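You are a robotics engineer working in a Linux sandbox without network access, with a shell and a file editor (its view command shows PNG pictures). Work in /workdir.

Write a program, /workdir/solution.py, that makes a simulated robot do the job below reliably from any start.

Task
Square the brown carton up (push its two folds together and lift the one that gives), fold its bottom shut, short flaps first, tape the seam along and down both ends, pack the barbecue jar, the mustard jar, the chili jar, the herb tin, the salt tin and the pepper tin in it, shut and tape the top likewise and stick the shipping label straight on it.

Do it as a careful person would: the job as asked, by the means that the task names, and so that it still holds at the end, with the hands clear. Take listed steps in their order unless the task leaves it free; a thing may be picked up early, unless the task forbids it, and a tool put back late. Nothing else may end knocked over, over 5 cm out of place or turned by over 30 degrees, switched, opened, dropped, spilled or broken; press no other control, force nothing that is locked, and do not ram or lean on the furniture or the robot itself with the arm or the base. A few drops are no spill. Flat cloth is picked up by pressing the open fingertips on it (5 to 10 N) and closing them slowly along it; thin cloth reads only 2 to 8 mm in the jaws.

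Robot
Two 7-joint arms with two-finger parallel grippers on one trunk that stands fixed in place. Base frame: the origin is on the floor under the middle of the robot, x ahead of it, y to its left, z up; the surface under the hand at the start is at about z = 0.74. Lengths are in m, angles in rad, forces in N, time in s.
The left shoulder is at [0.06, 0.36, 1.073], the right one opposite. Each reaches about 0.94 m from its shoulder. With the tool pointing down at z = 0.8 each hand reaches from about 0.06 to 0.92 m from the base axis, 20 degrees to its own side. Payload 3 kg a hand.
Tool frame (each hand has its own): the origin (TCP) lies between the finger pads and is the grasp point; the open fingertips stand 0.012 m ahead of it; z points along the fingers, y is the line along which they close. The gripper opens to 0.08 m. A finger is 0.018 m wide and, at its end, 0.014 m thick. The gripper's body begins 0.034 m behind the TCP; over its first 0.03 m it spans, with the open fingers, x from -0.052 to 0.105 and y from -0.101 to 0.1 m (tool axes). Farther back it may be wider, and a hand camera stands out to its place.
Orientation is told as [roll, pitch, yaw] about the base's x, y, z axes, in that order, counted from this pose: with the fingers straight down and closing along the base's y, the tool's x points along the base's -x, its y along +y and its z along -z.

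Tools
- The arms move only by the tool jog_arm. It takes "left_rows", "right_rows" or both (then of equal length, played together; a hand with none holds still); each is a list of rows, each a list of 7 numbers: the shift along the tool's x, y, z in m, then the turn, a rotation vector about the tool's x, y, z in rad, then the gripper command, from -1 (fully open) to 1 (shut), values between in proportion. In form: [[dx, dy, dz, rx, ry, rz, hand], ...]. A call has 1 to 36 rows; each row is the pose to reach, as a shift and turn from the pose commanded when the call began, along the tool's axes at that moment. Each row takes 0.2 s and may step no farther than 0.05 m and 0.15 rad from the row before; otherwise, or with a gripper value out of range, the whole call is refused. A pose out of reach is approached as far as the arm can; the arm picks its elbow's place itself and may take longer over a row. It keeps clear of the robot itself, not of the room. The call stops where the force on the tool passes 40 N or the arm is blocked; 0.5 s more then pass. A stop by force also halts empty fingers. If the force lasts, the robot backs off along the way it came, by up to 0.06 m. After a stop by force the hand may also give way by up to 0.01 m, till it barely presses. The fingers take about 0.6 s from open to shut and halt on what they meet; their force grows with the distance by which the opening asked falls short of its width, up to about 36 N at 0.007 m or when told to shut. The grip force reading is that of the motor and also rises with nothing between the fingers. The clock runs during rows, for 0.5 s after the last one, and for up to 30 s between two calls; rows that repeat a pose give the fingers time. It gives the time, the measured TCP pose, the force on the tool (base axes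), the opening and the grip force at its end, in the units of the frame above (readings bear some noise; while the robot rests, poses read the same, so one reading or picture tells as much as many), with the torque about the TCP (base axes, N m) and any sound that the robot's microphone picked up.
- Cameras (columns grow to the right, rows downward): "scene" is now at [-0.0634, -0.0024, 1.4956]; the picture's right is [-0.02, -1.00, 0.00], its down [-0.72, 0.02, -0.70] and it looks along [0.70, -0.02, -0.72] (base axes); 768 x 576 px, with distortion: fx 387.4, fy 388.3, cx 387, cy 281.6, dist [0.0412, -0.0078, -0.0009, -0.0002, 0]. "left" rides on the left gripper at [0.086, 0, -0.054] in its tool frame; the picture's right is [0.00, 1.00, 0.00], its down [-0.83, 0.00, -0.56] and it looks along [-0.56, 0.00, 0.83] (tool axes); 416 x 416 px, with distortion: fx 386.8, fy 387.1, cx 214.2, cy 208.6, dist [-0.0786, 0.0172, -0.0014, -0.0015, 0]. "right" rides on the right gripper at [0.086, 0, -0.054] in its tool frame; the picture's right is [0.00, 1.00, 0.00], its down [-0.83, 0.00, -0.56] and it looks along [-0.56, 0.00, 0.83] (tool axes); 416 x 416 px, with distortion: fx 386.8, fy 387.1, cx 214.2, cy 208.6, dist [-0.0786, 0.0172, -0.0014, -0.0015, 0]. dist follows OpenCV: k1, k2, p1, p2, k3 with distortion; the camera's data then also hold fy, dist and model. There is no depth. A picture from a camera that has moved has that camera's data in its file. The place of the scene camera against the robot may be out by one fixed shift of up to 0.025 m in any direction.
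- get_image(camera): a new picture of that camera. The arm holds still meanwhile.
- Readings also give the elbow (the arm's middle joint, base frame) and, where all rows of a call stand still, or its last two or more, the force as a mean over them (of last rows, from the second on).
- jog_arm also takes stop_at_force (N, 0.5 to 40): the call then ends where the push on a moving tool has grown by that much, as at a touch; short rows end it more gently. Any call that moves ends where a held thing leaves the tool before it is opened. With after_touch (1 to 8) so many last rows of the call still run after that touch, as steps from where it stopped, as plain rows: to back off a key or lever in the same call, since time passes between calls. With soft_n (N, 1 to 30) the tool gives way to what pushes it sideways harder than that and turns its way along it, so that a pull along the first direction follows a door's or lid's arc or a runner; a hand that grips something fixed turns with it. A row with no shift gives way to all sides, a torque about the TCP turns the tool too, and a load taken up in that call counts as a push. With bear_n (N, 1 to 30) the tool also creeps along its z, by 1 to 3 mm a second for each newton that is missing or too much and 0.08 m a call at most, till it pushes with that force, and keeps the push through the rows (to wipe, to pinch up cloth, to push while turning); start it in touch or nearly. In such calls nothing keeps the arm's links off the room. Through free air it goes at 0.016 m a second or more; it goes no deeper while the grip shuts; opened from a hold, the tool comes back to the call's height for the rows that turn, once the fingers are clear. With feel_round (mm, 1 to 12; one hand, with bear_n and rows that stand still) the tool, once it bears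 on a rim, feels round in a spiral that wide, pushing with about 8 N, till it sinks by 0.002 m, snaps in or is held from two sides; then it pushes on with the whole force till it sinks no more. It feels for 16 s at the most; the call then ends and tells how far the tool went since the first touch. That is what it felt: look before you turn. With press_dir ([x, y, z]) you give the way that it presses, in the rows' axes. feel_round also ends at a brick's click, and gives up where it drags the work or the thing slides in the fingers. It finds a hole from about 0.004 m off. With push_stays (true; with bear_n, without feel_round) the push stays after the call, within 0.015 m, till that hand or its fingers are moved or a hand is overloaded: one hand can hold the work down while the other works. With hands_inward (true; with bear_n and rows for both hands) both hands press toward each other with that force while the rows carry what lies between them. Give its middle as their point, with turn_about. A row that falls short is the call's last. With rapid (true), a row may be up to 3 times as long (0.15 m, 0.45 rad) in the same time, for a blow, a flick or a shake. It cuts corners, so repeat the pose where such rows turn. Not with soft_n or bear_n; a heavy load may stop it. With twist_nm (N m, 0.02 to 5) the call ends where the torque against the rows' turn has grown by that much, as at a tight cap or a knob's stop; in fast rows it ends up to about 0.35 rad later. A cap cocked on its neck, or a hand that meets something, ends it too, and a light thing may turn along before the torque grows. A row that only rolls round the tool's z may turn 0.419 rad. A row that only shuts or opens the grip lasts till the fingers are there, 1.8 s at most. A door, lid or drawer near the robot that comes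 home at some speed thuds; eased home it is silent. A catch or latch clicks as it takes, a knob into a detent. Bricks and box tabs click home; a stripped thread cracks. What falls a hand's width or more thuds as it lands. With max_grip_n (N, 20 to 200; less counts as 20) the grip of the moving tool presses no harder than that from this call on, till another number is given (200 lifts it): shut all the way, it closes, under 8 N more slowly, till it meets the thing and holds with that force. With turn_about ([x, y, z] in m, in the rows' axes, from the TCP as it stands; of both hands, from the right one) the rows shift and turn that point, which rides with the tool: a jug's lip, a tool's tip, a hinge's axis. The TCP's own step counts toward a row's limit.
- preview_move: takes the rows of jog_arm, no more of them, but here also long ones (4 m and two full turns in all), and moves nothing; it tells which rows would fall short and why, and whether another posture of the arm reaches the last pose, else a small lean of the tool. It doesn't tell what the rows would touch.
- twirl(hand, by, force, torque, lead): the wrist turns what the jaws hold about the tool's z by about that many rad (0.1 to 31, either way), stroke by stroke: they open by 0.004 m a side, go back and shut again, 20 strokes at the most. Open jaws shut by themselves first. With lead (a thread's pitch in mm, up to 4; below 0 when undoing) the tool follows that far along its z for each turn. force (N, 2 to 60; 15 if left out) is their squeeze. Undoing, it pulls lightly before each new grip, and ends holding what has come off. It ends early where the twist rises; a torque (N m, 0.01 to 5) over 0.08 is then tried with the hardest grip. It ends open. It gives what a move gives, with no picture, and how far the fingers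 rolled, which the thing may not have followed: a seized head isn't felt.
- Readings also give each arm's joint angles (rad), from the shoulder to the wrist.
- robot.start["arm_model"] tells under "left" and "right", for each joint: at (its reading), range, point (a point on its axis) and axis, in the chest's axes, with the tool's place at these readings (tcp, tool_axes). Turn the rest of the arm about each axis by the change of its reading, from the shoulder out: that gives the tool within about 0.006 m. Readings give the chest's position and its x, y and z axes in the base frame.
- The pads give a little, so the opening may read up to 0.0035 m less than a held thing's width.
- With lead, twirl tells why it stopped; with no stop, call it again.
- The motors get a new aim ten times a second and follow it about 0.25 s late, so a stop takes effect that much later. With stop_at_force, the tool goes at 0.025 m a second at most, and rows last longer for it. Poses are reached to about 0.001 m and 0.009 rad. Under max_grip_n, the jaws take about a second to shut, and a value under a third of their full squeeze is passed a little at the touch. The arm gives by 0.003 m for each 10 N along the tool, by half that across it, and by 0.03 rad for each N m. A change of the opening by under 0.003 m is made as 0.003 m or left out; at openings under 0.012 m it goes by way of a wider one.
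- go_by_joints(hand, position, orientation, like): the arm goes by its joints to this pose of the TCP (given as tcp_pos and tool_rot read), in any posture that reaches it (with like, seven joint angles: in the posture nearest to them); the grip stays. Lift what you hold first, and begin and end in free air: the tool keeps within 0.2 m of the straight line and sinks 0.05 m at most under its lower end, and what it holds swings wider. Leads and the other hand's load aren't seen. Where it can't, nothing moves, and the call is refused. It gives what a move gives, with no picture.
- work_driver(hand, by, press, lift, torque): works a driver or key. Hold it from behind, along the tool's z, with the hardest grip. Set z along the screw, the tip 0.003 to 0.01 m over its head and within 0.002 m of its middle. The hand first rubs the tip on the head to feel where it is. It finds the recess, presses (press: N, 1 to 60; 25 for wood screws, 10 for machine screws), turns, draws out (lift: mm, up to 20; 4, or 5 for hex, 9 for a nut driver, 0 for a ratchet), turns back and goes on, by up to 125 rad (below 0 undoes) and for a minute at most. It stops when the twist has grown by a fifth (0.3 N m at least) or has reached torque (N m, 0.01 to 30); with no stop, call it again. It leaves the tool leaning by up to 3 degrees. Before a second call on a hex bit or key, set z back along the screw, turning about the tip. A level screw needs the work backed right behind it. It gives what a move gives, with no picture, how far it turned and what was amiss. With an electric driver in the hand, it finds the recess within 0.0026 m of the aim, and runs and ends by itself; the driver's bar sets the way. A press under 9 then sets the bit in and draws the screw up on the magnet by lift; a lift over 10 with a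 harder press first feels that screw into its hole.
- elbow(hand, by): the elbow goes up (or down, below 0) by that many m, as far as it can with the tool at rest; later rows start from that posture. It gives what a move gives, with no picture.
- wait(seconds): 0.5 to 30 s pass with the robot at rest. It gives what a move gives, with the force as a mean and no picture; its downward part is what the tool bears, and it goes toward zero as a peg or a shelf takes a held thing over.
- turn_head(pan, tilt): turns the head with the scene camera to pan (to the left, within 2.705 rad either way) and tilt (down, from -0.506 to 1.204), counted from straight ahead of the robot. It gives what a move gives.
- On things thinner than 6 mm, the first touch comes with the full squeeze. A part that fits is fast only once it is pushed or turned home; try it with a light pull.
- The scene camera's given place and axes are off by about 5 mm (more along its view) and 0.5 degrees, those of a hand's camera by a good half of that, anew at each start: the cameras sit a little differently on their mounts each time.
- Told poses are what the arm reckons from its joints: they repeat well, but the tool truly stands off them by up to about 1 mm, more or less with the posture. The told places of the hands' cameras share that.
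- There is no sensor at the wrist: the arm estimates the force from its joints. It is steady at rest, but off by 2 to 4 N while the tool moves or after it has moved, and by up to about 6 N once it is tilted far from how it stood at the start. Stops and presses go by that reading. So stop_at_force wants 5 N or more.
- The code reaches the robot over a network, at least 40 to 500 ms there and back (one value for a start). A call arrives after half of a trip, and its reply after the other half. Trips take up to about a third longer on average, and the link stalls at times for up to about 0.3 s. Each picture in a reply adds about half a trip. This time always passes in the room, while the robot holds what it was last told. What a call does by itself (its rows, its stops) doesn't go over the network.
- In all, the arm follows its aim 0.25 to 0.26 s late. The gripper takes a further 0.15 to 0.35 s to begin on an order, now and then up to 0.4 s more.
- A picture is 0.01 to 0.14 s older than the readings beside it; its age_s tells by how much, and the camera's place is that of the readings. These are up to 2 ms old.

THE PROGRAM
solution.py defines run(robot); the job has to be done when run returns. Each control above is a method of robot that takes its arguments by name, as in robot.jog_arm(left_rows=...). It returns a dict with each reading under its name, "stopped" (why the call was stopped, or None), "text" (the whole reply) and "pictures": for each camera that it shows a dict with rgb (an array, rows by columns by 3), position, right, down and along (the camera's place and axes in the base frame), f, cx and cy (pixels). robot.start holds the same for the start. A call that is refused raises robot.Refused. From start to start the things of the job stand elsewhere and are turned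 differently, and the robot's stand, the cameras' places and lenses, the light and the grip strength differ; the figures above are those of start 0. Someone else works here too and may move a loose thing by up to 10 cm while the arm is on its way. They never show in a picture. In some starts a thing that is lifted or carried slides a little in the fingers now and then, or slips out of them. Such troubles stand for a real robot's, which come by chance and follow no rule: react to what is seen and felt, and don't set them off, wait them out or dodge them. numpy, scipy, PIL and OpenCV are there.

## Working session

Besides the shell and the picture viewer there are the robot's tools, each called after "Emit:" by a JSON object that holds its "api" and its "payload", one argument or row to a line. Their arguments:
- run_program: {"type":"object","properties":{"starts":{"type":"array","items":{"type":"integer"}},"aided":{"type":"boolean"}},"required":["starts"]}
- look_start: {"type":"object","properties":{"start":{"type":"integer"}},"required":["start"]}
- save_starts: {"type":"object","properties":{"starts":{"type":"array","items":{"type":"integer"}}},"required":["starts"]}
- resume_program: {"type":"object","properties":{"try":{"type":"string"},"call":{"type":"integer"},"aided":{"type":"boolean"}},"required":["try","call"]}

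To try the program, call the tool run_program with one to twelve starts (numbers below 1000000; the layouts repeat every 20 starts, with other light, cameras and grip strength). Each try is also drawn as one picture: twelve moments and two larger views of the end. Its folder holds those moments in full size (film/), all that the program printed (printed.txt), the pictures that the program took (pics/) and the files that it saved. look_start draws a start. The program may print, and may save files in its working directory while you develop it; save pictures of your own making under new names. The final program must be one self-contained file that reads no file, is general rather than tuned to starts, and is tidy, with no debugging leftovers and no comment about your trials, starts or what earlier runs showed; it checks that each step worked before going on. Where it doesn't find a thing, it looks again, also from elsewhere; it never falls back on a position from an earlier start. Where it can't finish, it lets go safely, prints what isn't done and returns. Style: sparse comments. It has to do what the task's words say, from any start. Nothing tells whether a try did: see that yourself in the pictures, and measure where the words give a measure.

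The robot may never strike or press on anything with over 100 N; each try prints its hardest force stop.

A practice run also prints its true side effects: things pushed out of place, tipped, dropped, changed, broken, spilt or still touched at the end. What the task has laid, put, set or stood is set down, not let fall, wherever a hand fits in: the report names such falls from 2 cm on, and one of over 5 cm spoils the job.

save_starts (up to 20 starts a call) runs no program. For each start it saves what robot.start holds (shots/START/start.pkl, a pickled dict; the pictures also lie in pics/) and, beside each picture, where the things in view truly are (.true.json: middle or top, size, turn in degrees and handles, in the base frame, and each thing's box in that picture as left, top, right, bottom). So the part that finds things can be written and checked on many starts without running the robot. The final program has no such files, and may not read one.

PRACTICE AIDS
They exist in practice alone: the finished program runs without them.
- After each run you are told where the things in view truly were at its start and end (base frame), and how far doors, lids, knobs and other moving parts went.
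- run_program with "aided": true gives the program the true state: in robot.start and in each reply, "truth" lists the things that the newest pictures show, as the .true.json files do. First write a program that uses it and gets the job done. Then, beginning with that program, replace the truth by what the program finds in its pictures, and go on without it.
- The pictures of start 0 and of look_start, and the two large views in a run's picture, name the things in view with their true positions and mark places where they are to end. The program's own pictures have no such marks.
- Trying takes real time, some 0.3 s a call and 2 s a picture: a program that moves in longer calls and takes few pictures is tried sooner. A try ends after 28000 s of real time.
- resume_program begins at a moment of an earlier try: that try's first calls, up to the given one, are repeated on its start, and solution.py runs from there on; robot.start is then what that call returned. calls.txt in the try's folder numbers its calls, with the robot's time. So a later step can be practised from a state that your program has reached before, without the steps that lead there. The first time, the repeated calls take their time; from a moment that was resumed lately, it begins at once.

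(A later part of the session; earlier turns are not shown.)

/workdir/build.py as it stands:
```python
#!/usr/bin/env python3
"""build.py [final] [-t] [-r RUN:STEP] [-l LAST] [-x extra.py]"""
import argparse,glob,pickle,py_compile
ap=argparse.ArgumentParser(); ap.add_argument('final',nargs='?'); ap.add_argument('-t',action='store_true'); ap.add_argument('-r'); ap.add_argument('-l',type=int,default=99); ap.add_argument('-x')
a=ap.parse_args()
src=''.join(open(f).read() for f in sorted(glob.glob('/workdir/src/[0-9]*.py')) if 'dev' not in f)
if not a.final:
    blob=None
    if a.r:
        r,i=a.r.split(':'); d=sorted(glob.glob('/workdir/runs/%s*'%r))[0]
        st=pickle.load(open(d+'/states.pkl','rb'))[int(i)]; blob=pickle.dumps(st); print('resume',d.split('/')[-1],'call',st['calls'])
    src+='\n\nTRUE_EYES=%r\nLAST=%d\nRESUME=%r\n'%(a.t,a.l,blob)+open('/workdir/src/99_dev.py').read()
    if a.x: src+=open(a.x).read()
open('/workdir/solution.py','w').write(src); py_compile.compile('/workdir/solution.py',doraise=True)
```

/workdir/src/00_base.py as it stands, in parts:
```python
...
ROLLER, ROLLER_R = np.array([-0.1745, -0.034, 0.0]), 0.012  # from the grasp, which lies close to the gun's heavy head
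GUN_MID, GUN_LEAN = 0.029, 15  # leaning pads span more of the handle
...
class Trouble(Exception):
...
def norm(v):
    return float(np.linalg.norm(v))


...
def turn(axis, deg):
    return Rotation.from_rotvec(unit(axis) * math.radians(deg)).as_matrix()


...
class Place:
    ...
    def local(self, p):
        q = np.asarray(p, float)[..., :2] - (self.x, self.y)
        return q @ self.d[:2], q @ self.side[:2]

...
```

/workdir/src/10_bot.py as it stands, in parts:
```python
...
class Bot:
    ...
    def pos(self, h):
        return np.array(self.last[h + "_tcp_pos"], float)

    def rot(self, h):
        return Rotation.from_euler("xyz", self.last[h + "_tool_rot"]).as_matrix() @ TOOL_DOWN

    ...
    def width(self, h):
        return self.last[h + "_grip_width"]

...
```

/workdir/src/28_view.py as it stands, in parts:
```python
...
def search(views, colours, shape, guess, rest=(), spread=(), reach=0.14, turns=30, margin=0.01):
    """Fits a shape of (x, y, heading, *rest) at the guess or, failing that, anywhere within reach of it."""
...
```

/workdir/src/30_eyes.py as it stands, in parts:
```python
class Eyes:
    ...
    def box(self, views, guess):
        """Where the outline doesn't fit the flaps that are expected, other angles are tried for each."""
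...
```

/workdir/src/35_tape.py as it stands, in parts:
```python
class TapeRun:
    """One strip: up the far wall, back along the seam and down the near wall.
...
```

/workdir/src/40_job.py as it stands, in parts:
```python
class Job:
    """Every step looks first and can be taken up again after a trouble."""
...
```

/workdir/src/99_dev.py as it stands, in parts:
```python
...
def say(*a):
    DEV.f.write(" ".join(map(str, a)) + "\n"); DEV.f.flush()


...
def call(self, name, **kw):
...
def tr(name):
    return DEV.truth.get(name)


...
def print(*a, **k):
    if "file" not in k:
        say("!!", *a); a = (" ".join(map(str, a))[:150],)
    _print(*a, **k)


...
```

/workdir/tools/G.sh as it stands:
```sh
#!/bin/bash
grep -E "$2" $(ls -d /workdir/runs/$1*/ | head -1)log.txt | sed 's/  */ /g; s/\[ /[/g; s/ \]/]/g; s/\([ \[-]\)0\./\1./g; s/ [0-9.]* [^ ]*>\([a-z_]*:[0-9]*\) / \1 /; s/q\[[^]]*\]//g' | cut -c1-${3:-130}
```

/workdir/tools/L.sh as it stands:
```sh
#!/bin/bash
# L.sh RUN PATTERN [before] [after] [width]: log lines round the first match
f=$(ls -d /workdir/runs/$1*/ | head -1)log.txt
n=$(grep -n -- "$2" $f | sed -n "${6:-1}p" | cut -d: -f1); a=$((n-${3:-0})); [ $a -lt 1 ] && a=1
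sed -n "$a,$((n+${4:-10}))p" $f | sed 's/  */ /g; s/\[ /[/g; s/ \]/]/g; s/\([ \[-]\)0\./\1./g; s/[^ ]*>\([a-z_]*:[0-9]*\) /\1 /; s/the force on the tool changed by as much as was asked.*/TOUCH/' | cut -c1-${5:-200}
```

Emit:
{"api": "run_program", "payload": {
  "starts": [13,7,2,14,16,17],
  "aided": true
}}

```text
start 13: the program ran to its end; ended at 1217 s after 752 calls; force stops 0; side effects: none; picture: runs/070_start13/film.png
truly, at the start (base frame, m): brown carton middle [0.535, 0.035, 0.742], turned -90.0 degrees; barbecue jar middle [0.431, 0.277, 0.777], turned -120.0 degrees; brown carton inside top [0.49, 0.035, 0.828], turned -90.0 degrees; mustard jar middle [0.53, 0.225, 0.777], turned -69.0 degrees; chili jar middle [0.545, 0.374, 0.777], turned -21.0 degrees; herb tin middle [0.649, 0.406, 0.769], turned 134.0 degrees; salt tin middle [0.711, 0.189, 0.769], turned -16.0 degrees; pepper tin middle [0.705, 0.038, 0.769], turned -180.0 degrees; shipping label middle [0.61, -0.51, 0.815], turned -90.0 degrees; brown carton back wall middle [0.535, -0.135, 0.752], turned to 178.0 degrees (shut 90.0, open 0.0); brown carton back top flap middle [0.629, -0.135, 0.752], turned to 0.0 degrees (shut 90.0, open 0.0); brown carton back bottom flap middle [0.441, -0.135, 0.752], turned to 0.0 degrees (shut 90.0, open 0.0); red tape gun middle [0.534, -0.361, 0.769], turned 10.0 degrees; brown carton front top flap middle [0.629, 0.035, 0.742], turned to 0.0 degrees (shut 90.0, open 0.0); brown carton left wall middle [0.535, 0.07, 0.749], turned to 2.0 degrees (shut 90.0, open 0.0); brown carton front bottom flap middle [0.441, 0.035, 0.742], turned to 0.0 degrees (shut 90.0, open 0.0)
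truly, at the end (base frame, m): brown carton middle [0.474, 0.025, 0.792], turned 34.0 degrees; shipping label middle [0.543, -0.08, 0.845], turned -56.0 degrees
truly, parts that move: brown carton back wall turns from 90 (shut) to 0 (open) degrees: 178 at the start, 47.9 to 178 on the way, 88.5 at the end; brown carton back top flap turns from 90 (shut) to 0 (open) degrees: 0 at the start, -110 to 90.3 on the way, 90.2 at the end; brown carton back bottom flap turns from 90 (shut) to 0 (open) degrees: 0 at the start, -109.1 to 90.3 on the way, 90 at the end; brown carton front top flap turns from 90 (shut) to 0 (open) degrees: 0 at the start, -111.5 to 90.3 on the way, 90.2 at the end; brown carton left wall turns from 90 (shut) to 0 (open) degrees: 2 at the start, 2 to 132.1 on the way, 91.5 at the end; brown carton front bottom flap turns from 90 (shut) to 0 (open) degrees: 0 at the start, -111 to 90.3 on the way, 90 at the end; brown carton left bottom flap turns from 90 (shut) to 0 (open) degrees: 0 at the start, -0.3 to 100.3 on the way, 89.7 at the end; brown carton right bottom flap turns from 90 (shut) to 0 (open) degrees: -0 at the start, -0 to 100.1 on the way, 89.7 at the end
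tape the bottom: the tape doesn't cover the seam and both ends
pack the salt tin: the salt tin has moved
END take the hands away

start 7: the program ran to its end; ended at 1096 s after 634 calls; force stops 0; side effects: none; picture: runs/070_start7/film.png
truly, at the start (base frame, m): brown carton middle [0.635, 0.035, 0.742], turned -90.0 degrees; barbecue jar middle [0.475, 0.208, 0.777], turned 119.0 degrees; brown carton inside top [0.59, 0.035, 0.828], turned -90.0 degrees; mustard jar middle [0.526, 0.408, 0.777], turned 84.0 degrees; chili jar middle [0.788, 0.212, 0.777], turned 158.0 degrees; herb tin middle [0.491, 0.33, 0.769], turned 177.0 degrees; salt tin middle [0.621, 0.337, 0.769], turned -174.0 degrees; pepper tin middle [0.824, 0.04, 0.769], turned -138.0 degrees; shipping label middle [0.71, -0.51, 0.815], turned -90.0 degrees; brown carton back bottom flap middle [0.541, -0.135, 0.752], turned to 0.0 degrees (shut 90.0, open 0.0); brown carton front bottom flap middle [0.541, 0.035, 0.742], turned to 0.0 degrees (shut 90.0, open 0.0); brown carton right bottom flap middle [0.545, -0.17, 0.745], turned to -0.0 degrees (shut 90.0, open 0.0); brown carton left bottom flap middle [0.545, 0.07, 0.749], turned to 0.0 degrees (shut 90.0, open 0.0); brown carton back wall middle [0.635, -0.135, 0.752], turned to 178.0 degrees (shut 90.0, open 0.0); brown carton left wall middle [0.635, 0.07, 0.749], turned to 2.0 degrees (shut 90.0, open 0.0)
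truly, at the end (base frame, m): brown carton middle [0.53, 0.047, 0.792], turned 25.0 degrees; shipping label middle [0.589, -0.069, 0.845], turned -65.0 degrees
truly, parts that move: brown carton back bottom flap turns from 90 (shut) to 0 (open) degrees: 0 at the start, -109.9 to 90.3 on the way, 90 at the end; brown carton front bottom flap turns from 90 (shut) to 0 (open) degrees: 0 at the start, -110.9 to 90.3 on the way, 90 at the end; brown carton right bottom flap turns from 90 (shut) to 0 (open) degrees: -0 at the start, -0 to 100.9 on the way, 89.7 at the end; brown carton left bottom flap turns from 90 (shut) to 0 (open) degrees: 0 at the start, 0 to 99.5 on the way, 89.7 at the end; brown carton back wall turns from 90 (shut) to 0 (open) degrees: 178 at the start, 47.1 to 178 on the way, 90.2 at the end; brown carton left wall turns from 90 (shut) to 0 (open) degrees: 2 at the start, 2 to 132.9 on the way, 89.8 at the end; brown carton left top flap turns from 90 (shut) to 0 (open) degrees: 0 at the start, -122.4 to 102.3 on the way, 89.9 at the end; brown carton front top flap turns from 90 (shut) to 0 (open) degrees: 0 at the start, -110.9 to 90.3 on the way, 90.2 at the end
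END take the hands away

start 2: the program ran to its end; ended at 1055 s after 659 calls; force stops 0; side effects: none; picture: runs/070_start2/film.png
truly, at the start (base frame, m): brown carton middle [0.535, 0.135, 0.742], turned -90.0 degrees; barbecue jar middle [0.67, 0.317, 0.777], turned 88.0 degrees; brown carton inside top [0.49, 0.135, 0.828], turned -90.0 degrees; mustard jar middle [0.725, 0.414, 0.777], turned -127.0 degrees; chili jar middle [0.518, 0.335, 0.777], turned -136.0 degrees; herb tin middle [0.463, 0.454, 0.769], turned 24.0 degrees; salt tin middle [0.589, 0.512, 0.769], turned 24.0 degrees; pepper tin middle [0.72, 0.122, 0.769], turned 31.0 degrees; shipping label middle [0.61, -0.41, 0.815], turned -90.0 degrees; brown carton back bottom flap middle [0.441, -0.035, 0.752], turned to 0.0 degrees (shut 90.0, open 0.0); brown carton back wall middle [0.535, -0.035, 0.752], turned to 178.0 degrees (shut 90.0, open 0.0); brown carton back top flap middle [0.629, -0.035, 0.752], turned to 0.0 degrees (shut 90.0, open 0.0); brown carton front bottom flap middle [0.441, 0.135, 0.742], turned to 0.0 degrees (shut 90.0, open 0.0); brown carton left bottom flap middle [0.445, 0.17, 0.749], turned to 0.0 degrees (shut 90.0, open 0.0); brown carton left wall middle [0.535, 0.17, 0.749], turned to 2.0 degrees (shut 90.0, open 0.0); brown carton front top flap middle [0.629, 0.135, 0.742], turned to 0.0 degrees (shut 90.0, open 0.0)
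truly, at the end (base frame, m): brown carton middle [0.476, 0.093, 0.792], turned 30.0 degrees; shipping label middle [0.543, -0.014, 0.845], turned -59.0 degrees
truly, parts that move: brown carton back bottom flap turns from 90 (shut) to 0 (open) degrees: 0 at the start, -109.6 to 90.3 on the way, 90 at the end; brown carton back wall turns from 90 (shut) to 0 (open) degrees: 178 at the start, 47.1 to 178 on the way, 92.3 at the end; brown carton back top flap turns from 90 (shut) to 0 (open) degrees: 0 at the start, -110.9 to 90.3 on the way, 90.2 at the end; brown carton front bottom flap turns from 90 (shut) to 0 (open) degrees: 0 at the start, -112.4 to 90.3 on the way, 90 at the end; brown carton left bottom flap turns from 90 (shut) to 0 (open) degrees: 0 at the start, 0 to 101.7 on the way, 89.7 at the end; brown carton left wall turns from 90 (shut) to 0 (open) degrees: 2 at the start, 2 to 132.9 on the way, 87.7 at the end; brown carton front top flap turns from 90 (shut) to 0 (open) degrees: 0 at the start, -111.7 to 90.3 on the way, 90.2 at the end; brown carton left top flap turns from 90 (shut) to 0 (open) degrees: 0 at the start, -122.5 to 102 on the way, 89.9 at the end
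END take the hands away

start 14: the program ran to its end; ended at 1082 s after 687 calls; force stops 0; side effects: none; picture: runs/070_start14/film.png
truly, at the start (base frame, m): brown carton middle [0.585, -0.015, 0.742], turned -90.0 degrees; barbecue jar middle [0.466, 0.218, 0.777], turned 166.0 degrees; brown carton inside top [0.54, -0.015, 0.828], turned -90.0 degrees; mustard jar middle [0.626, 0.269, 0.777], turned -147.0 degrees; chili jar middle [0.675, 0.175, 0.777], turned -60.0 degrees; herb tin middle [0.422, 0.307, 0.769], turned -49.0 degrees; salt tin middle [0.524, 0.304, 0.769], turned -113.0 degrees; pepper tin middle [0.72, 0.274, 0.769], turned -156.0 degrees; shipping label middle [0.66, -0.56, 0.815], turned -90.0 degrees; brown carton back wall middle [0.585, -0.185, 0.752], turned to 178.0 degrees (shut 90.0, open 0.0); brown carton back bottom flap middle [0.491, -0.185, 0.752], turned to 0.0 degrees (shut 90.0, open 0.0); brown carton right bottom flap middle [0.495, -0.22, 0.745], turned to -0.0 degrees (shut 90.0, open 0.0); brown carton back top flap middle [0.679, -0.185, 0.752], turned to 0.0 degrees (shut 90.0, open 0.0); red tape gun middle [0.584, -0.411, 0.769], turned 10.0 degrees; brown carton front bottom flap middle [0.491, -0.015, 0.742], turned to 0.0 degrees (shut 90.0, open 0.0); brown carton left wall middle [0.585, 0.02, 0.749], turned to 2.0 degrees (shut 90.0, open 0.0)
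truly, at the end (base frame, m): brown carton middle [0.506, 0.022, 0.792], turned 30.0 degrees; shipping label middle [0.573, -0.085, 0.845], turned -60.0 degrees
truly, parts that move: brown carton back wall turns from 90 (shut) to 0 (open) degrees: 178 at the start, 46.5 to 178 on the way, 90.1 at the end; brown carton back bottom flap turns from 90 (shut) to 0 (open) degrees: 0 at the start, -110.1 to 90.3 on the way, 90 at the end; brown carton right bottom flap turns from 90 (shut) to 0 (open) degrees: -0 at the start, -0 to 101.4 on the way, 89.7 at the end; brown carton back top flap turns from 90 (shut) to 0 (open) degrees: 0 at the start, -110.1 to 90.3 on the way, 90.2 at the end; brown carton front bottom flap turns from 90 (shut) to 0 (open) degrees: 0 at the start, -111 to 90.3 on the way, 90 at the end; brown carton left wall turns from 90 (shut) to 0 (open) degrees: 2 at the start, 2 to 133.5 on the way, 89.9 at the end; brown carton left bottom flap turns from 90 (shut) to 0 (open) degrees: 0 at the start, -0.2 to 101.6 on the way, 89.7 at the end; brown carton left top flap turns from 90 (shut) to 0 (open) degrees: 0 at the start, -122.3 to 102.4 on the way, 89.9 at the end
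clear the work place: the salt tin has moved
clear the work place: a move fell short (stopped in row 5 (left hand): the held thing left the tool; the commanded pose is now the measured one)
pack the chili jar: a move fell short (stopped in row 4 (left hand): the held thing left the tool; the commanded pose is now the measured one)
END take the hands away

start 16: the program ran to its end; ended at 1205 s after 747 calls; force stops 0; side effects: none; picture: runs/070_start16/film.png
truly, at the start (base frame, m): brown carton middle [0.585, -0.015, 0.742], turned -90.0 degrees; barbecue jar middle [0.68, 0.259, 0.777], turned -135.0 degrees; brown carton inside top [0.54, -0.015, 0.828], turned -90.0 degrees; mustard jar middle [0.775, 0.155, 0.777], turned -39.0 degrees; chili jar middle [0.589, 0.267, 0.777], turned 1.0 degrees; herb tin middle [0.496, 0.214, 0.769], turned -26.0 degrees; salt tin middle [0.514, 0.296, 0.769], turned 142.0 degrees; pepper tin middle [0.594, 0.184, 0.769], turned -19.0 degrees; shipping label middle [0.66, -0.56, 0.815], turned -90.0 degrees; brown carton back bottom flap middle [0.491, -0.185, 0.752], turned to 0.0 degrees (shut 90.0, open 0.0); brown carton back wall middle [0.585, -0.185, 0.752], turned to 178.0 degrees (shut 90.0, open 0.0); brown carton front bottom flap middle [0.491, -0.015, 0.742], turned to 0.0 degrees (shut 90.0, open 0.0); brown carton back top flap middle [0.679, -0.185, 0.752], turned to 0.0 degrees (shut 90.0, open 0.0); brown carton left bottom flap middle [0.495, 0.02, 0.749], turned to 0.0 degrees (shut 90.0, open 0.0); brown carton left wall middle [0.585, 0.02, 0.749], turned to 2.0 degrees (shut 90.0, open 0.0); brown carton front top flap middle [0.679, -0.015, 0.742], turned to 0.0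 degrees (shut 90.0, open 0.0)
truly, at the end (base frame, m): brown carton middle [0.503, 0.022, 0.792], turned 30.0 degrees; shipping label middle [0.567, -0.09, 0.845], turned -60.0 degrees
truly, parts that move: brown carton back bottom flap turns from 90 (shut) to 0 (open) degrees: 0 at the start, -109.6 to 90.3 on the way, 90 at the end; brown carton back wall turns from 90 (shut) to 0 (open) degrees: 178 at the start, 47.9 to 178 on the way, 90.3 at the end; brown carton front bottom flap turns from 90 (shut) to 0 (open) degrees: 0 at the start, -110.7 to 90.3 on the way, 90 at the end; brown carton back top flap turns from 90 (shut) to 0 (open) degrees: 0 at the start, -111.2 to 90.3 on the way, 90.2 at the end; brown carton left bottom flap turns from 90 (shut) to 0 (open) degrees: 0 at the start, -0.1 to 100.5 on the way, 89.7 at the end; brown carton left wall turns from 90 (shut) to 0 (open) degrees: 2 at the start, 2 to 132.1 on the way, 89.7 at the end; brown carton front top flap turns from 90 (shut) to 0 (open) degrees: 0 at the start, -110.7 to 90.3 on the way, 90.2 at the end; brown carton left top flap turns from 90 (shut) to 0 (open) degrees: 0 at the start, -122.3 to 102.8 on the way, 89.9 at the end
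tape the bottom: the roller doesn't find the carton
END take the hands away

start 17: the program ran to its end; ended at 1150 s after 703 calls; force stops 0; side effects: none; picture: runs/070_start17/film.png
truly, at the start (base frame, m): brown carton middle [0.473, 0.074, 0.742], turned -98.0 degrees; barbecue jar middle [0.317, 0.351, 0.777], turned 178.0 degrees; brown carton inside top [0.429, 0.08, 0.828], turned -98.0 degrees; mustard jar middle [0.712, 0.281, 0.777], turned 137.0 degrees; chili jar middle [0.403, 0.285, 0.777], turned -18.0 degrees; herb tin middle [0.479, 0.374, 0.769], turned 121.0 degrees; salt tin middle [0.589, 0.377, 0.769], turned 112.0 degrees; pepper tin middle [0.516, 0.26, 0.769], turned -6.0 degrees; shipping label middle [0.524, -0.514, 0.815], turned -52.0 degrees; brown carton back bottom flap middle [0.357, -0.082, 0.752], turned to 0.0 degrees (shut 90.0, open 0.0); brown carton back wall middle [0.45, -0.094, 0.752], turned to 178.0 degrees (shut 90.0, open 0.0); brown carton back top flap middle [0.543, -0.107, 0.752], turned to 0.0 degrees (shut 90.0, open 0.0); brown carton front bottom flap middle [0.38, 0.087, 0.742], turned to 0.0 degrees (shut 90.0, open 0.0); brown carton left bottom flap middle [0.389, 0.121, 0.749], turned to 0.0 degrees (shut 90.0, open 0.0); brown carton left wall middle [0.478, 0.109, 0.749], turned to 2.0 degrees (shut 90.0, open 0.0); brown carton front top flap middle [0.566, 0.061, 0.742], turned to 0.0 degrees (shut 90.0, open 0.0)
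truly, at the end (base frame, m): brown carton middle [0.476, 0.066, 0.792], turned 31.0 degrees; shipping label middle [0.544, -0.041, 0.845], turned -59.0 degrees; label feeder middle [0.545, -0.498, 0.777], turned -52.0 degrees
truly, parts that move: brown carton back bottom flap turns from 90 (shut) to 0 (open) degrees: 0 at the start, -110.3 to 90.3 on the way, 90 at the end; brown carton back wall turns from 90 (shut) to 0 (open) degrees: 178 at the start, 47.7 to 178 on the way, 92.3 at the end; brown carton back top flap turns from 90 (shut) to 0 (open) degrees: 0 at the start, -109.5 to 90.3 on the way, 90.2 at the end; brown carton front bottom flap turns from 90 (shut) to 0 (open) degrees: 0 at the start, -111.2 to 90.3 on the way, 90 at the end; brown carton left bottom flap turns from 90 (shut) to 0 (open) degrees: 0 at the start, 0 to 100.6 on the way, 89.7 at the end; brown carton left wall turns from 90 (shut) to 0 (open) degrees: 2 at the start, 2 to 132.3 on the way, 87.7 at the end; brown carton front top flap turns from 90 (shut) to 0 (open) degrees: 0 at the start, -112 to 90.3 on the way, 90.2 at the end; brown carton left top flap turns from 90 (shut) to 0 (open) degrees: 0 at the start, -121.7 to 101.8 on the way, 89.9 at the end
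pack the barbecue jar: the barbecue jar has moved
pack the pepper tin: a move fell short (stopped in row 7 (left hand): the held thing left the tool; the commanded pose is now the measured one)
END take the hands away
```

```bash
cd /workdir && for s in 13 7 2 14 16 17; do echo "-- $s"; tools/G.sh 070_start$s "PEEK (before|held)" 200 | sed 's/|.*//; s/[bf][bt]f=[-0-9.]*//g; s/[blr]w=[0-9.]*//g' | tr -s ' ' | tr '\n' ';'; echo; done; cat > tools/tape.py <<'E'
import sys,glob,re
for r in sys.argv[1:]:
    for d in sorted(glob.glob('/workdir/runs/%s*'%r)):
        out=''
        for l in open(d+'/log.txt'):
            if l.startswith('=== ') and ' tape the' in l: out+=' ||'
            m=re.search(r'(tape:\d+)',l)
            if 'heard' in l: out+=' '+''.join(w[0] for w in re.findall(r'rip|snap|thud|click',l))
            if l.startswith('!!') and 'tape' in l: out+=' !!'
        print(d.split('/')[-1],out)
E
python3 tools/tape.py 070
```

```text
-- 13
 PEEK before [.57 -.047 .829] lbf=59.5 rbf=59.4 ; PEEK held [.57 -.047 .829] lbf=91.6 rbf=92.2 ; PEEK before [.52 -.049 .839] ltf=53.2 rtf=53.7 ; PEEK held [.52 -.049 .839] ltf=92.1 ;
-- 7
 PEEK before [.621 -.046 .829] lbf=59 rbf=59.9 ; PEEK held [.621 -.046 .829] ; PEEK before [.567 -.031 .839] ltf=53.2 rtf=53.1 ; PEEK held [.567 -.031 .839] ltf=92.6 ;
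-- 2
 PEEK before [.569 .049 .829] lbf=60.4 rbf=60 ; PEEK held [.569 .049 .829] rbf=92.2 ; PEEK before [.522 .021 .839] ltf=52.9 rtf=53.5 ; PEEK held [.522 .021 .839] ltf=92.8 rtf=92.8 ;
-- 14
 PEEK before [.593 -.095 .829] lbf=60.3 rbf=60.2 ; PEEK held [.593 -.095 .829] lbf=92.2 rbf=92.5 ; PEEK before [.548 -.053 .839] ltf=53.4 rtf=53.9 ; PEEK held [.547 -.053 .839] ltf=92.6 rtf=92.4 ;
-- 16
 PEEK before [.593 -.096 .829] lbf=59.5 rbf=60.1 ; PEEK held [.593 -.096 .829] rbf=91.9 ; PEEK before [.545 -.053 .839] ltf=53.8 rtf=53.8 ; PEEK held [.545 -.053 .839] ltf=92.2 ;
-- 17
 PEEK before [.559 .016 .829] lbf=59.8 rbf=59.3 ; PEEK held [.559 .016 .829] rbf=92.2 ; PEEK before [.523 -.008 .839] ltf=52.9 rtf=54.5 ; PEEK held [.523 -.008 .839] ltf=92.2 rtf=91.7 ;
070_start13  || !! r r rr r rr rr rr r r s || r r r r r rr rr rr r r sr s
070_start14  || r r r r rr rr rr r r r s || r r r r rr rr rr r r r s
070_start16  || r r r r r rr rr rr r !! s r r r r rr rr rr r r r s || r r r r rr rr rr r r s
070_start17  || r r r r rr rr rr r r r s t || r r r r rr rr r r r rsr s
070_start2  || r r r r r rr rr rr r r s || r r r r r rr rr rr r r r srsrs
070_start7  || r r r r rr rr rr r r s || r r r r r rr rr r r r r sr s
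```

```bash
cd /workdir && tools/L.sh 070_start13 "grip_gun" 2 44 210 | sed 's/>> heard:/>>/' | cut -c1-170; echo; tools/L.sh 070_start16 "!! tape" 22 1 210 | cut -c1-170
```

```text
 230 403.5 seek:926 | r [.483 -.388 .99] F[-2 2 0] w0.0601 q[-.3 -.3 .3 2.6 .1 .8 -.3]
 see gun [.502 -.385 10.355] S0.98 .98 
 232 405.5 grip_gun:1355 | r [.502 -.384 .815] F[1 1 1] w0.0601 q[-.4 .3 .3 2.7 .2 -.1 -.5]
 233 407.9 grip_gun:1356 | r [.502 -.384 .77] F[1 2 2] w0.0601 q[-.3 .4 .3 2.7 .2 -.2 -.5]
 234 409.5 grip_gun:1357 | r [.502 -.384 .77] F[2 0 1] w0.0218 q[-.3 .4 .3 2.7 .2 -.2 -.5]
 235 412.1 take_gun:1382 | r [.502 -.385 1.061] F[1 -1 -6] w0.0218 q[-.5 -.5 .4 2.6 .4 .8 -.5]
 236 415.5 tape:1461 | r [.653 -.391 1.138] F[1 -1 0] w0.0218 q[-.6 .8 .4 1.1 .8 2.2 1.]
 237 419.1 tape:1461 | r [.652 .039 1.135] F[1 0 -1] w0.0218 q[-.1 .7 .6 1.2 .9 1.5 1.2]
 238 421.6 tape:1461 | r [.652 .041 1.136] F[1 1 -3] w0.0218 q[.3 .7 -. 1.2 1.2 1.7 1.1]
 239 423.0 tape:1461 | r [.66 .045 1.06] F[1 2 -1] w0.0218 q[.3 .8 -. 1.2 1.2 1.7 1.1]
 240 424.2 tape:1461 | r [.65 .038 1.059] F[4 3 0] w0.0222 q[.3 .8 -. 1.3 1.2 1.7 1.]
 241 425.0 tape:1461 | r [.648 .037 1.059] F[4 4 -1] w0.0226 q[.3 .7 -. 1.3 1.2 1.7 1.]
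 242 426.6 tape:1461 | r [.648 .037 1.086] F[4 2 -3] w0.0226 q[.3 .7 . 1.3 1.2 1.7 1.1]
 243 428.8 tape:1461 | r [.621 .02 1.121] F[2 0 -3] w0.0218 q[.3 .6 . 1.4 1.2 1.7 1.]
 244 430.2 tape:1461 | r [.621 .02 1.12] F[1 0 9] w0.0218 q[.3 .6 . 1.4 1.2 1.7 1.]
 245 431.1 tape:1461 | r [.621 .02 1.12] F[0 1 7] w0.0218 q[.3 .6 . 1.4 1.2 1.7 1.]
 246 431.9 tape:1461 | r [.621 .02 1.12] F[1 0 5] w0.0218 q[.3 .6 . 1.4 1.2 1.7 1.]
 247 433.1 tape:1461 | r [.593 .002 1.121] F[1 2 7] w0.0218 q[.3 .4 . 1.6 1.2 1.7 .8]
 248 433.9 tape:1461 | r [.593 .002 1.121] F[1 1 5] w0.0218 q[.3 .4 . 1.6 1.2 1.7 .8]
 249 437.7 hold_box:1437 | l [.476 .007 .946] F[-1 -1 1] w0.0757 q[.7 .1 .2 2.4 1.3 .1 -1.5]
 250 438.9 hold_box:1438 | l [.477 .006 .944] F[-3 0 14] w0.0753 q[.7 .1 .2 2.4 1.4 .1 -1.5]
 251 440.3 hold_box:1439 | l [.477 .006 .944] F[-3 0 19] w0.0753 q[.7 .1 .2 2.4 1.4 .1 -1.5]
 252 442.5 tape:1463 | r [.529 -.039 1.107] F[-2 3 5] w0.0218 q[.2 .2 . 2. 1.3 1.6 .3]
 253 444.9 tape:1463 | r [.452 -.089 1.093] F[-1 2 6] w0.0218 q[.2 -. -. 2.3 1.3 1.6 .]
 254 447.3 tape:1463 | r [.386 -.133 1.085] F[0 0 4] w0.0218 q[.1 -.2 -.1 2.6 1.2 1.6 -.1]
 255 449.5 tape:1463 | r [.333 -.167 1.081] F[2 0 3] w0.0218 q[.1 -.4 -.2 2.7 1.1 1.7 -.1]
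 256 450.3 tape:1463 | r [.332 -.167 1.081] F[2 0 5] w0.0218 q[.1 -.4 -.2 2.7 1.1 1.7 -.1]
 257 452.9 tape:1464 | r [.273 -.205 1.024] F[1 -1 1] w0.0218 q[.1 -.4 -.3 2.9 1. 1.7 -.6]
 258 454.1 tape:1464 | r [.281 -.201 1.018] F[-2 -2 0] w0.0222 q[.1 -.3 -.3 2.9 1. 1.7 -.6]
 259 455.0 tape:1464 | r [.282 -.2 1.018] F[-2 -3 1] w0.0222 q[.1 -.3 -.3 2.9 1.1 1.7 -.6]
 260 455.8 tape:1464 | r [.284 -.199 1.018] F[-2 -2 0] w0.0226 q[.1 -.3 -.3 2.9 1.1 1.7 -.6]
 261 456.6 tape:1464 | r [.287 -.197 1.018] F[-4 -3 0] w0.0230 q[.1 -.3 -.3 2.9 1.1 1.7 -.6]
 262 457.8 tape:1464 | r [.287 -.197 1.] F[0 -2 -1] w0.0230 q[.1 -.3 -.3 2.9 1.1 1.6 -.7]
 263 458.6 tape:1464 | r [.289 -.195 1.] F[-2 -4 0] w0.0238 q[.1 -.2 -.3 2.9 1.1 1.6 -.7]
 264 459.9 tape:1464 | r [.29 -.195 .984] F[-2 0 0] w0.0238 q[.1 -.2 -.3 2.9 1.1 1.6 -.8]
 265 462.1 tape:1464 | r [.333 -.167 1.034] F[-2 -3 0] w0.0238 q[.2 -.3 -.2 2.7 1.1 1.6 -.2]
 266 463.1 tape:1464 | r [.346 -.158 1.043] F[-3 -4 -1] w0.0238 q[.2 -.2 -.2 2.7 1.1 1.6 -.]
 267 464.1 tape:1464 | r [.358 -.151 1.051] F[-6 -6 6] w0.0242 q[.2 -.2 -.1 2.6 1.1 1.6 .1]
 268 465.1 tape:1464 | r [.37 -.142 1.058] F[-8 -6 9] w0.0246 q[.2 -.2 -.1 2.6 1.1 1.6 .2]
 269 467.1 lift_gun:1393 | r [.363 -.208 1.16] F[1 -2 -3] w0.0222 q[.1 -.4 -.2 2.5 1. 1.8 .4]
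 270 468.3 tape:1466 | l [.45 .048 1.035] F[-1 1 1] w0.0757 q[.6 -.2 .2 2.6 .8 .3 -1.]
 271 469.3 return_gun:1400 | r [.362 -.253 1.159] F[2 1 -1] w0.0222 q[.1 -.4 -.3 2.5 .9 1.9 .3]
 272 472.6 return_gun:1400 | r [.503 -.385 1.029] F[-1 1 -4] w0.0218 q[. -.4 -.1 2.7 .1 .6 -.3]
 273 473.5 return_gun:1400 | r [.502 -.386 1.03] F[1 1 -5] w0.0218 q[-. -.4 -.1 2.7 .1 .6 -.3]
 274 476.3 return_gun:1401 | r [.502 -.385 .787] F[-1 -4 -5] w0.0218 q[-.3 .4 .4 2.6 1.1 -.1 -1.3]
 275 478.3 return_gun:1402 | r [.505 -.385 .77] F[0 -1 0] w0.0218 q[-.5 .5 .6 2.5 1.1 -.3 -1.3]
 276 480.7 return_gun:1403 | r [.503 -.386 .768] F[1 3 0] w0.0601 q[-.5 .5 .6 2.5 1.1 -.3 -1.3]

 254 437.3 tape:1461 | r [.678 .031 1.086] F[6 3 -4] w0.0221 q[.3 .8 . 1.2 1.2 1.6 1.1] >> heard: rip
 255 439.5 tape:1461 | r [.649 .016 1.121] F[2 0 -2] w0.0218 q[.3 .6 . 1.4 1.2 1.6 1.] >> heard: rip
 256 440.9 tape:1461 | r [.649 .016 1.121] F[3 -1 10] w0.0218 q[.3 .6 . 1.4 1.2 1.6 1.] >> heard: rip
 257 441.7 tape:1461 | r [.65 .017 1.121] F[2 0 6] w0.0218 q[.3 .6 . 1.4 1.2 1.6 1.]
 258 442.9 tape:1461 | r [.621 .001 1.121] F[3 2 7] w0.0218 q[.3 .5 . 1.6 1.3 1.6 .9] >> heard: rip
 259 443.6 tape:1461 | r [.62 .001 1.121] F[2 1 3] w0.0218 q[.3 .5 -. 1.6 1.3 1.6 .9]
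 260 447.4 hold_box:1437 | l [.503 .016 .944] F[0 1 2] w0.0745 q[.2 .2 .5 2.4 1.2 .1 -1.5]
 261 448.6 hold_box:1438 | l [.504 .015 .944] F[-1 0 19] w0.0748 q[.2 .2 .5 2.4 1.2 .1 -1.5]
 262 449.9 hold_box:1439 | l [.504 .015 .944] F[-1 1 21] w0.0748 q[.2 .2 .5 2.4 1.2 .1 -1.5]
 263 452.1 tape:1463 | r [.554 -.036 1.107] F[3 1 5] w0.0218 q[.3 .2 -. 2. 1.3 1.5 .3]
 264 454.5 tape:1463 | r [.473 -.08 1.093] F[3 2 3] w0.0218 q[.2 -. -.1 2.3 1.3 1.5 .] >> heard: rip, rip
 265 456.9 tape:1463 | r [.403 -.118 1.085] F[4 2 3] w0.0218 q[.2 -.2 -.1 2.6 1.3 1.6 -.1] >> heard: rip, rip
 266 459.0 tape:1463 | r [.347 -.148 1.081] F[4 1 3] w0.0218 q[.2 -.4 -.1 2.8 1.2 1.6 -.1] >> heard: rip, rip
 267 461.4 tape:1464 | r [.286 -.181 1.024] F[3 1 -2] w0.0218 q[.1 -.4 -.2 3. 1.2 1.6 -.6]
 268 462.6 tape:1464 | r [.291 -.177 1.018] F[-6 -4 -3] w0.0221 q[.1 -.4 -.2 2.9 1.2 1.6 -.6] >> heard: rip
 269 463.4 tape:1464 | r [.29 -.178 1.018] F[1 0 -4] w0.0221 q[.1 -.4 -.2 2.9 1.2 1.6 -.6]
 270 464.1 tape:1464 | r [.291 -.177 1.018] F[-7 -4 -3] w0.0221 q[.1 -.4 -.2 2.9 1.2 1.6 -.6]
 271 464.9 tape:1464 | r [.289 -.179 1.019] F[0 1 -5] w0.0221 q[.1 -.4 -.2 3. 1.2 1.6 -.6]
 272 465.7 tape:1464 | r [.291 -.178 1.019] F[-6 -4 -3] w0.0221 q[.1 -.4 -.2 2.9 1.2 1.6 -.6]
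 273 466.4 tape:1464 | r [.289 -.179 1.019] F[0 -1 -5] w0.0221 q[.1 -.4 -.2 3. 1.2 1.6 -.6]
 274 467.2 tape:1464 | r [.291 -.178 1.019] F[-4 -4 -3] w0.0221 q[.1 -.4 -.2 2.9 1.2 1.6 -.6]
 275 468.0 tape:1464 | r [.29 -.178 1.019] F[-1 -1 -4] w0.0221 q[.1 -.4 -.2 3. 1.2 1.6 -.6]
!! tape the bottom: the roller doesn't find the carton
 276 469.2 let_go:911 | l [.506 .016 .944] F[2 2 19] w0.0792 q[.2 .2 .5 2.4 1.2 .1 -1.5]
```

```bash
cd /workdir && tools/L.sh 070_start17 "thud" 7 8 230 | cut -c1-220; echo; tools/L.sh 070_start13 "=== 6" 0 90 200 | grep "see \|press_seam\|slide" | cut -c1-150 | head -24;  tools/L.sh 070_start13 "grip_gun" 2 30 210 4| sed 's/>> heard:/>>/' | cut -c1-150
```

```text
 see item pepper tin [.518 .449 .] L1.00 .66 err 1 mm .0 deg 
 479 766.1 pick:1098 | l [.518 .45 .793] F[-1 1 0] w0.0762 q[-.1 .3 -. 2.5 . .3 -1.1]
 480 768.1 pick:1099 | l [.518 .45 .793] F[0 1 0] w0.0493 q[-.1 .3 -. 2.5 . .3 -1.1]
 481 769.7 pack:1151 | l [.518 .45 .967] F[0 2 -2] w0.0493 q[-.1 -.1 -.1 2.5 -. .8 -1.]
 482 770.6 stand_beside:985 | r [.661 -.239 1.046] F[0 -1 -1] w0.0798 q[. .3 .2 1.8 .2 1.2 -2.]
 483 771.5 stand_beside:985 | r [.661 -.239 1.046] F[0 -1 -1] w0.0798 q[. .3 .2 1.8 .2 1.2 -2.]
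 see box [.524 -.006 30.328] S0.96 .96 [-61. -59. -63. -70.] | btf=-59.1 bw=92.3 ftf=-60.6 ltf=-66.6 rtf=-65.1
 485 773.7 pack:1154 | l [.533 .186 .968] F[-1 1 1] w0.0146 q[.1 . .2 2.3 -. .8 -.6] >> heard: thud >> stopped in row 7 (left hand): the held thing left the tool; the commanded pose is now the measured one
!! pack the pepper tin: a move fell short (stopped in row 7 (left hand): the held thing left the tool; the commanded pose is now the measured one)
 486 775.2 let_go:911 | l [.533 .186 .968] F[-1 2 0] w0.0350 q[.1 . .2 2.3 -. .8 -.6] | r [.661 -.239 1.046] F[0 0 0] w0.0798 q[. .3 .2 1.8 .2 1.2 -2.]
 487 776.4 let_go:912 | l [.533 .186 1.028] F[0 1 -1] w0.0350 q[.1 -.1 .2 2.3 . .9 -.6] | r [.664 -.245 1.105] F[0 -1 -1] w0.0798 q[-. .2 .2 1.7 .2 1.3 -2.]
 488 777.3 let_go:913 | l [.533 .186 1.04] F[0 1 -2] w0.0350 q[.1 -.1 .2 2.3 . 1. -.6]
 489 778.4 stand_beside:985 | r [.66 -.239 1.046] F[1 0 0] w0.0798 q[. .3 .2 1.8 .2 1.2 -2.]
 490 779.2 stand_beside:985 | r [.661 -.239 1.044] F[1 0 -1] w0.0798 q[. .3 .2 1.8 .2 1.2 -2.]
 491 781.4 hover:1088 | l [.518 .45 .96] F[0 1 0] w0.0762 q[-.1 -.1 -.1 2.5 -. .7 -1.]
 492 782.2 hover:1088 | l [.519 .45 .96] F[-2 2 0] w0.0762 q[-.1 -.1 -.1 2.5 -. .7 -1.]

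 see box [.515 -.052 33.06] L0.85 S0.72 .71 [43. 43. 90. 90.] | bbf=42.5 bw=92.1 fbf=42.7 lw=87.9 rw=87.9
 214 378.4 press_seam:1427 | l [.457 .022 1.052] F[-1 0 1] w0.0768 q[.3 -.1 .4 2.2 . 1. 1.3]
 215 379.7 press_seam:1427 | l [.456 -.09 1.053] F[-1 -1 0] w0.0768 q[.4 .2 .5 1.9 -.1 1.1 1.5]
 216 380.9 press_seam:1428 | l [.456 -.09 1.005] F[0 -1 1] w0.0768 q[.4 .2 .5 2. -.1 1. 1.5]
 217 382.1 press_seam:1429 | l [.457 -.09 .993] F[0 -1 1] w0.0772 q[.4 .3 .5 2. -.2 .9 1.5]
 218 386.3 press_seam:1430 | l [.457 -.091 .941] F[2 0 9] w0.0254 q[.4 .3 .5 2. -.2 .8 1.6]
 219 387.7 press_seam:1431 | l [.457 -.091 .941] F[0 -1 16] w0.0254 q[.4 .3 .5 2. -.2 .8 1.6]
 see box [.513 -.05 32.942] S0.84 .84 err 6 mm -.1 deg BAD [90. 90. 90. 90.] | bw=92.2 rw=87.8
 see label [.609 -.511 .088] L0.69 S0.69 .69 err 0 mm .1 deg 
 see gun [.502 -.385 10.355] S0.98 .98 
 see box [.519 -.046 33.619] L0.57 S0.41 .77 [46. 46. 90. 90.] | bbf=45.6 bw=88.3 fbf=45 ftf=1.7 lw=91.7 rw=91.7
 see box [.519 -.046 33.509] S0.78 .78 [46. 46. 90. 90.] | bbf=45.6 bw=88.3 fbf=45 lw=91.7 rw=91.7
 295 503.2 press_seam:1427 | l [.461 .028 1.048] F[0 0 0] w0.0760 q[.2 -.1 .5 2.2 . 1. 1.3]
 296 505.2 press_seam:1427 | l [.46 -.084 1.047] F[0 2 1] w0.0760 q[.3 .2 .6 1.9 -.1 1.1 1.5]
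 297 507.2 press_seam:1428 | l [.461 -.085 .999] F[0 0 1] w0.0760 q[.3 .3 .5 2. -.2 1. 1.5]
 311 527.3 seek:926 | r [.482 -.388 .989] F[2 1 1] w0.0601 q[-.3 -.3 .3 2.6 .1 .8 -.3]
 see gun [.508 -.384 10.578] S1.00 1.00 
 313 529.1 grip_gun:1355 | r [.507 -.384 .814] F[0 0 0] w0.0601 q[-.3 .3 .3 2.7 .1 -.1 -.4]
 314 531.5 grip_gun:1356 | r [.507 -.384 .768] F[2 1 1] w0.0601 q[-.3 .4 .2 2.7 .1 -.2 -.4]
 315 533.3 grip_gun:1357 | r [.506 -.384 .769] F[3 1 0] w0.0218 q[-.3 .4 .2 2.7 .1 -.2 -.4]
 316 535.9 take_gun:1382 | r [.508 -.385 1.06] F[1 0 -5] w0.0218 q[-.5 -.4 .4 2.6 .4 .7 -.5]
 317 539.3 tape:1461 | r [.656 -.385 1.136] F[1 -1 -3] w0.0218 q[-.6 .8 .4 1.1 .8 2.2 1.]
 318 542.1 tape:1461 | r [.656 .046 1.134] F[1 2 -2] w0.0218 q[-. .8 .6 1.2 .9 1.5 1.2]
 319 543.9 tape:1461 | r [.656 .046 1.137] F[2 -2 -2] w0.0218 q[.3 .7 -. 1.2 1.3 1.7 1.1]
 320 545.3 tape:1461 | r [.663 .051 1.059] F[0 2 0] w0.0218 q[.3 .8 . 1.2 1.2 1.7 1.1]
 321 546.5 tape:1461 | r [.651 .044 1.058] F[6 2 -2] w0.0222 q[.3 .8 -. 1.2 1.2 1.7 1.] >> rip
 322 548.1 tape:1461 | r [.652 .043 1.087] F[3 2 -3] w0.0226 q[.3 .7 . 1.2 1.2 1.7 1.1] >> rip
 323 550.3 tape:1461 | r [.625 .026 1.121] F[3 0 4] w0.0218 q[.3 .6 . 1.4 1.2 1.7 1.] >> rip, rip
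 324 551.7 tape:1461 | r [.625 .026 1.121] F[3 0 16] w0.0218 q[.3 .6 . 1.4 1.2 1.7 1.]
 325 552.5 tape:1461 | r [.625 .026 1.121] F[3 0 11] w0.0218 q[.3 .6 . 1.4 1.2 1.7 1.]
 326 553.3 tape:1461 | r [.625 .026 1.121] F[3 0 9] w0.0218 q[.3 .6 . 1.4 1.2 1.7 1.]
 327 554.5 tape:1461 | r [.597 .008 1.122] F[2 1 6] w0.0218 q[.3 .5 . 1.6 1.2 1.7 .9] >> rip
 328 558.3 hold_box:1437 | l [.479 .011 .945] F[0 -2 1] w0.0753 q[.6 .1 .2 2.4 1.3 .1 -1.5]
 329 559.5 hold_box:1438 | l [.479 .011 .944] F[0 -2 14] w0.0753 q[.6 .1 .2 2.4 1.4 .1 -1.6]
 330 560.9 hold_box:1439 | l [.479 .011 .943] F[-1 -2 20] w0.0753 q[.6 .1 .2 2.4 1.4 .1 -1.6]
 331 563.1 tape:1463 | r [.534 -.034 1.108] F[2 2 2] w0.0218 q[.2 .2 . 2. 1.3 1.6 .3]
 332 564.0 tape:1463 | r [.534 -.034 1.108] F[0 0 8] w0.0218 q[.2 .2 . 2. 1.3 1.6 .3]
 333 566.4 tape:1463 | r [.456 -.084 1.093] F[2 1 5] w0.0218 q[.2 -. -. 2.3 1.3 1.6 .] >> rip, rip
 334 567.2 tape:1463 | r [.456 -.084 1.093] F[1 1 8] w0.0222 q[.2 -. -. 2.3 1.3 1.6 .]
 335 568.0 tape:1463 | r [.456 -.084 1.093] F[2 1 7] w0.0222 q[.2 -. -. 2.3 1.3 1.6 .]
 336 570.4 tape:1463 | r [.388 -.128 1.086] F[2 -1 6] w0.0222 q[.2 -.2 -.1 2.6 1.2 1.6 -.1] >> rip, rip
 337 572.6 tape:1463 | r [.335 -.164 1.081] F[3 1 4] w0.0222 q[.1 -.4 -.2 2.7 1.1 1.7 -.1] >> rip, rip
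 338 575.0 tape:1464 | r [.276 -.202 1.026] F[2 -2 -1] w0.0218 q[.1 -.4 -.3 2.9 1. 1.7 -.6]
 339 576.2 tape:1464 | r [.283 -.197 1.02] F[-3 -4 0] w0.0226 q[.1 -.3 -.3 2.9 1.1 1.7 -.6] >> rip
 340 577.4 tape:1464 | r [.283 -.197 1.002] F[0 0 0] w0.0230 q[.1 -.3 -.3 2.9 1.1 1.6 -.7]
 341 578.2 tape:1464 | r [.287 -.194 1.002] F[-3 -2 -2] w0.0238 q[.1 -.3 -.3 2.9 1.1 1.6 -.7] >> rip
 342 579.4 tape:1464 | r [.288 -.194 .986] F[0 -2 -1] w0.0238 q[.1 -.2 -.3 2.9 1.1 1.6 -.7]
 343 581.6 tape:1464 | r [.33 -.166 1.036] F[1 1 -2] w0.0238 q[.2 -.3 -.2 2.7 1.1 1.6 -.2]
```

```bash
cd /workdir && cat dev/gun_watch.py; tools/L.sh 070_start17 "!! pack the pepper" 0 40 200 | grep "see\|!!\|pick\|===" | cut -c1-150; grep -n "bear_n\|stopped" runs/070_start13/log.txt | sed -n 1,12p | cut -c1-60,150-260
```

```text
def gun_now(bot,tag,box=None):
    bot.call("get_image",camera="right"); t=tr("red tape gun")
    R,p=bot.rot("right")@turn(Y,GUN_LEAN),bot.pos("right")
    c,hd=(R.T@(np.array(a)-p) for a in (t["centre"],t["handles"][0]))
    v=c-hd
    s="   GUN %s handle%s droop %.1f pry %.1f w %.4f Tq%s"%(tag,np.round(hd*1000),np.degrees(np.arcsin(v[2]/norm(v))),np.degrees(np.arctan2(v[1],-v[0]))-10.3,bot.width("right"),np.round(R.T@np.array(bot.last["right_torque"]),2))
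    say(s)
_roll=TapeRun.roll
def roll(self,*keys):
    _roll(self,*keys); gun_now(self.bot,str(np.round(np.array(keys[-1])*(1000,1000,1,1,1))))
TapeRun.roll=roll
_tg=Job.take_gun
def tg(self):
    _tg(self); gun_now(self.bot,"lifted")
Job.take_gun=tg
def attempt(self,name,step):
    step(); return True
Job.attempt=attempt
!! pack the pepper tin: a move fell short (stopped in row 7 (left hand): the held thing left the tool; the commanded pose is now the measured one)
 see item pepper tin NONE L0.64 .12 
 494 784.0 seek:931 | l [.518 .45 1.08] F[-1 1 -1] w0.0762 q[-.1 -.3 -.1 2.3 -. 1.1 -1.]
 see item pepper tin [.51 .251 .] L1.00 .67 err 2 mm .0 deg 
 see item pepper tin [.511 .25 .] L1.00 .78 err 1 mm .0 deg 
 501 790.6 pick:1095 | l [.511 .25 .834] F[-1 1 0] w0.0762 q[.1 .2 .1 2.5 -.1 .4 -.6]
 see item pepper tin [.509 .251 .] L1.00 .68 err 2 mm .0 deg 
 503 793.1 pick:1098 | l [.511 .251 .793] F[0 0 0] w0.0762 q[.1 .3 .1 2.5 -.1 .3 -.6]
 504 795.2 pick:1099 | l [.51 .251 .793] F[0 1 0] w0.0490 q[.1 .3 .1 2.5 -.1 .3 -.6]
 see box [.525 -.006 30.304] S0.96 .96 [-60. -59. -62. -69.] | btf=-59.1 bw=92.3 ftf=-60.6 rtf=-65.1 rw=87.7
 see item pepper tin [.541 -.03 .] L1.00 .89 err 1 mm .0 deg 
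=== 16 fold the top shut (after call 515)
 see box [.523 -.008 30.334] S0.94 .94 [-61. -59. -64. -67.] | btf=-59.1 bw=92.3 ftf=-60.6 ltf=-66.6 lw=87.7 rtf=-65.1 rw=87.7
47: 35  48.2 r_site:1135>set_aside:1127>set_down:1109 | l [0 8 (left hand): the force on the tool changed by as much as was asked; the commanded pose now lies on the row's
63: 49  66.3 r_site:1135>set_aside:1127>set_down:1109 | l [0 8 (left hand): the force on the tool changed by as much as was asked; the commanded pose now lies on the row's
92: 77 105.8 r_site:1135>set_aside:1127>set_down:1109 | l [0 (left hand): the force on the tool changed by as much as was asked; the commanded pose now lies on the row's l
441: 437 726.0 pt:893>tried:885>pack:1155>set_down:1109 | l row 8 (left hand): the force on the tool changed by as much as was asked; the commanded pose now lies on the ro
467: 461 754.1 pt:893>tried:885>pack:1155>set_down:1109 | l w 8 (left hand): the force on the tool changed by as much as was asked; the commanded pose now lies on the row'
494: 486 786.0 pt:893>tried:885>pack:1155>set_down:1109 | l row 8 (left hand): the force on the tool changed by as much as was asked; the commanded pose now lies on the ro
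521: 510 818.6 pt:893>tried:885>pack:1155>set_down:1109 | l row 8 (left hand): the force on the tool changed by as much as was asked; the commanded pose now lies on the ro
589: 573 890.3 pt:893>tried:885>pack:1155>set_down:1109 | l  row 8 (left hand): the force on the tool changed by as much as was asked; the commanded pose now lies on the r
688: 677 1091.8 :893>tried:885>tape:1467>return_gun:1402 | rn row 7 (right hand): the force on the tool changed by as much as was asked; the commanded pose now lies on the
```

```bash
cd /workdir && cat > dev/gun_watch.py <<'E'

def gun_now(bot,tag,box=None):
    bot.call("get_image",camera="scene"); bot.call("get_image",camera="right"); t=tr("red tape gun")
    R,p=bot.rot("right")@turn(Y,GUN_LEAN),bot.pos("right")
    c,hd=(R.T@(np.array(a)-p) for a in (t["centre"],t["handles"][0]))
    v=c-hd
    s="   GUN %s handle%s droop %.1f pry %.1f w %.4f"%(tag,np.round(hd*1000),np.degrees(np.arcsin(v[2]/norm(v))),np.degrees(np.arctan2(v[1],-v[0]))-10.3,bot.width("right"))
    if box:
        fl=[tr("brown carton %s bottom flap"%n) for n in ("front","back")]
        s+=" seam %s flaps %s roller %s"%([np.round(np.array(box.local(f["pivot"]))*1000) for f in fl if f],[f["now"] for f in fl if f],np.round(np.array(box.local(p+R@ROLLER))*1000))
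    say(s)
_roll=TapeRun.roll
def roll(self,*keys):
    _roll(self,*keys); gun_now(self.bot,str(np.round(np.array(keys[-1])*(1000,1000,1,1,1))),self.box)
TapeRun.roll=roll
_tg=Job.take_gun
def tg(self):
    _tg(self); gun_now(self.bot,"lifted")
Job.take_gun=tg
def hold_box(self):
    raise Trouble("stop")
Job.hold_box=hold_box
def attempt(self,name,step):
    step(); return True
Job.attempt=attempt
E
./build.py -r 070_start13:6 -l 6 -x dev/gun_watch.py; sed -n '/^ *2[2-4][0-9] /p' runs/070_start13/calls.txt | cut -c1-100 | head -3
```

```text
resume 070_start13 call 205
220 388.9 s jog_arm
221 389.8 s jog_arm
222 391.8 s jog_arm
```

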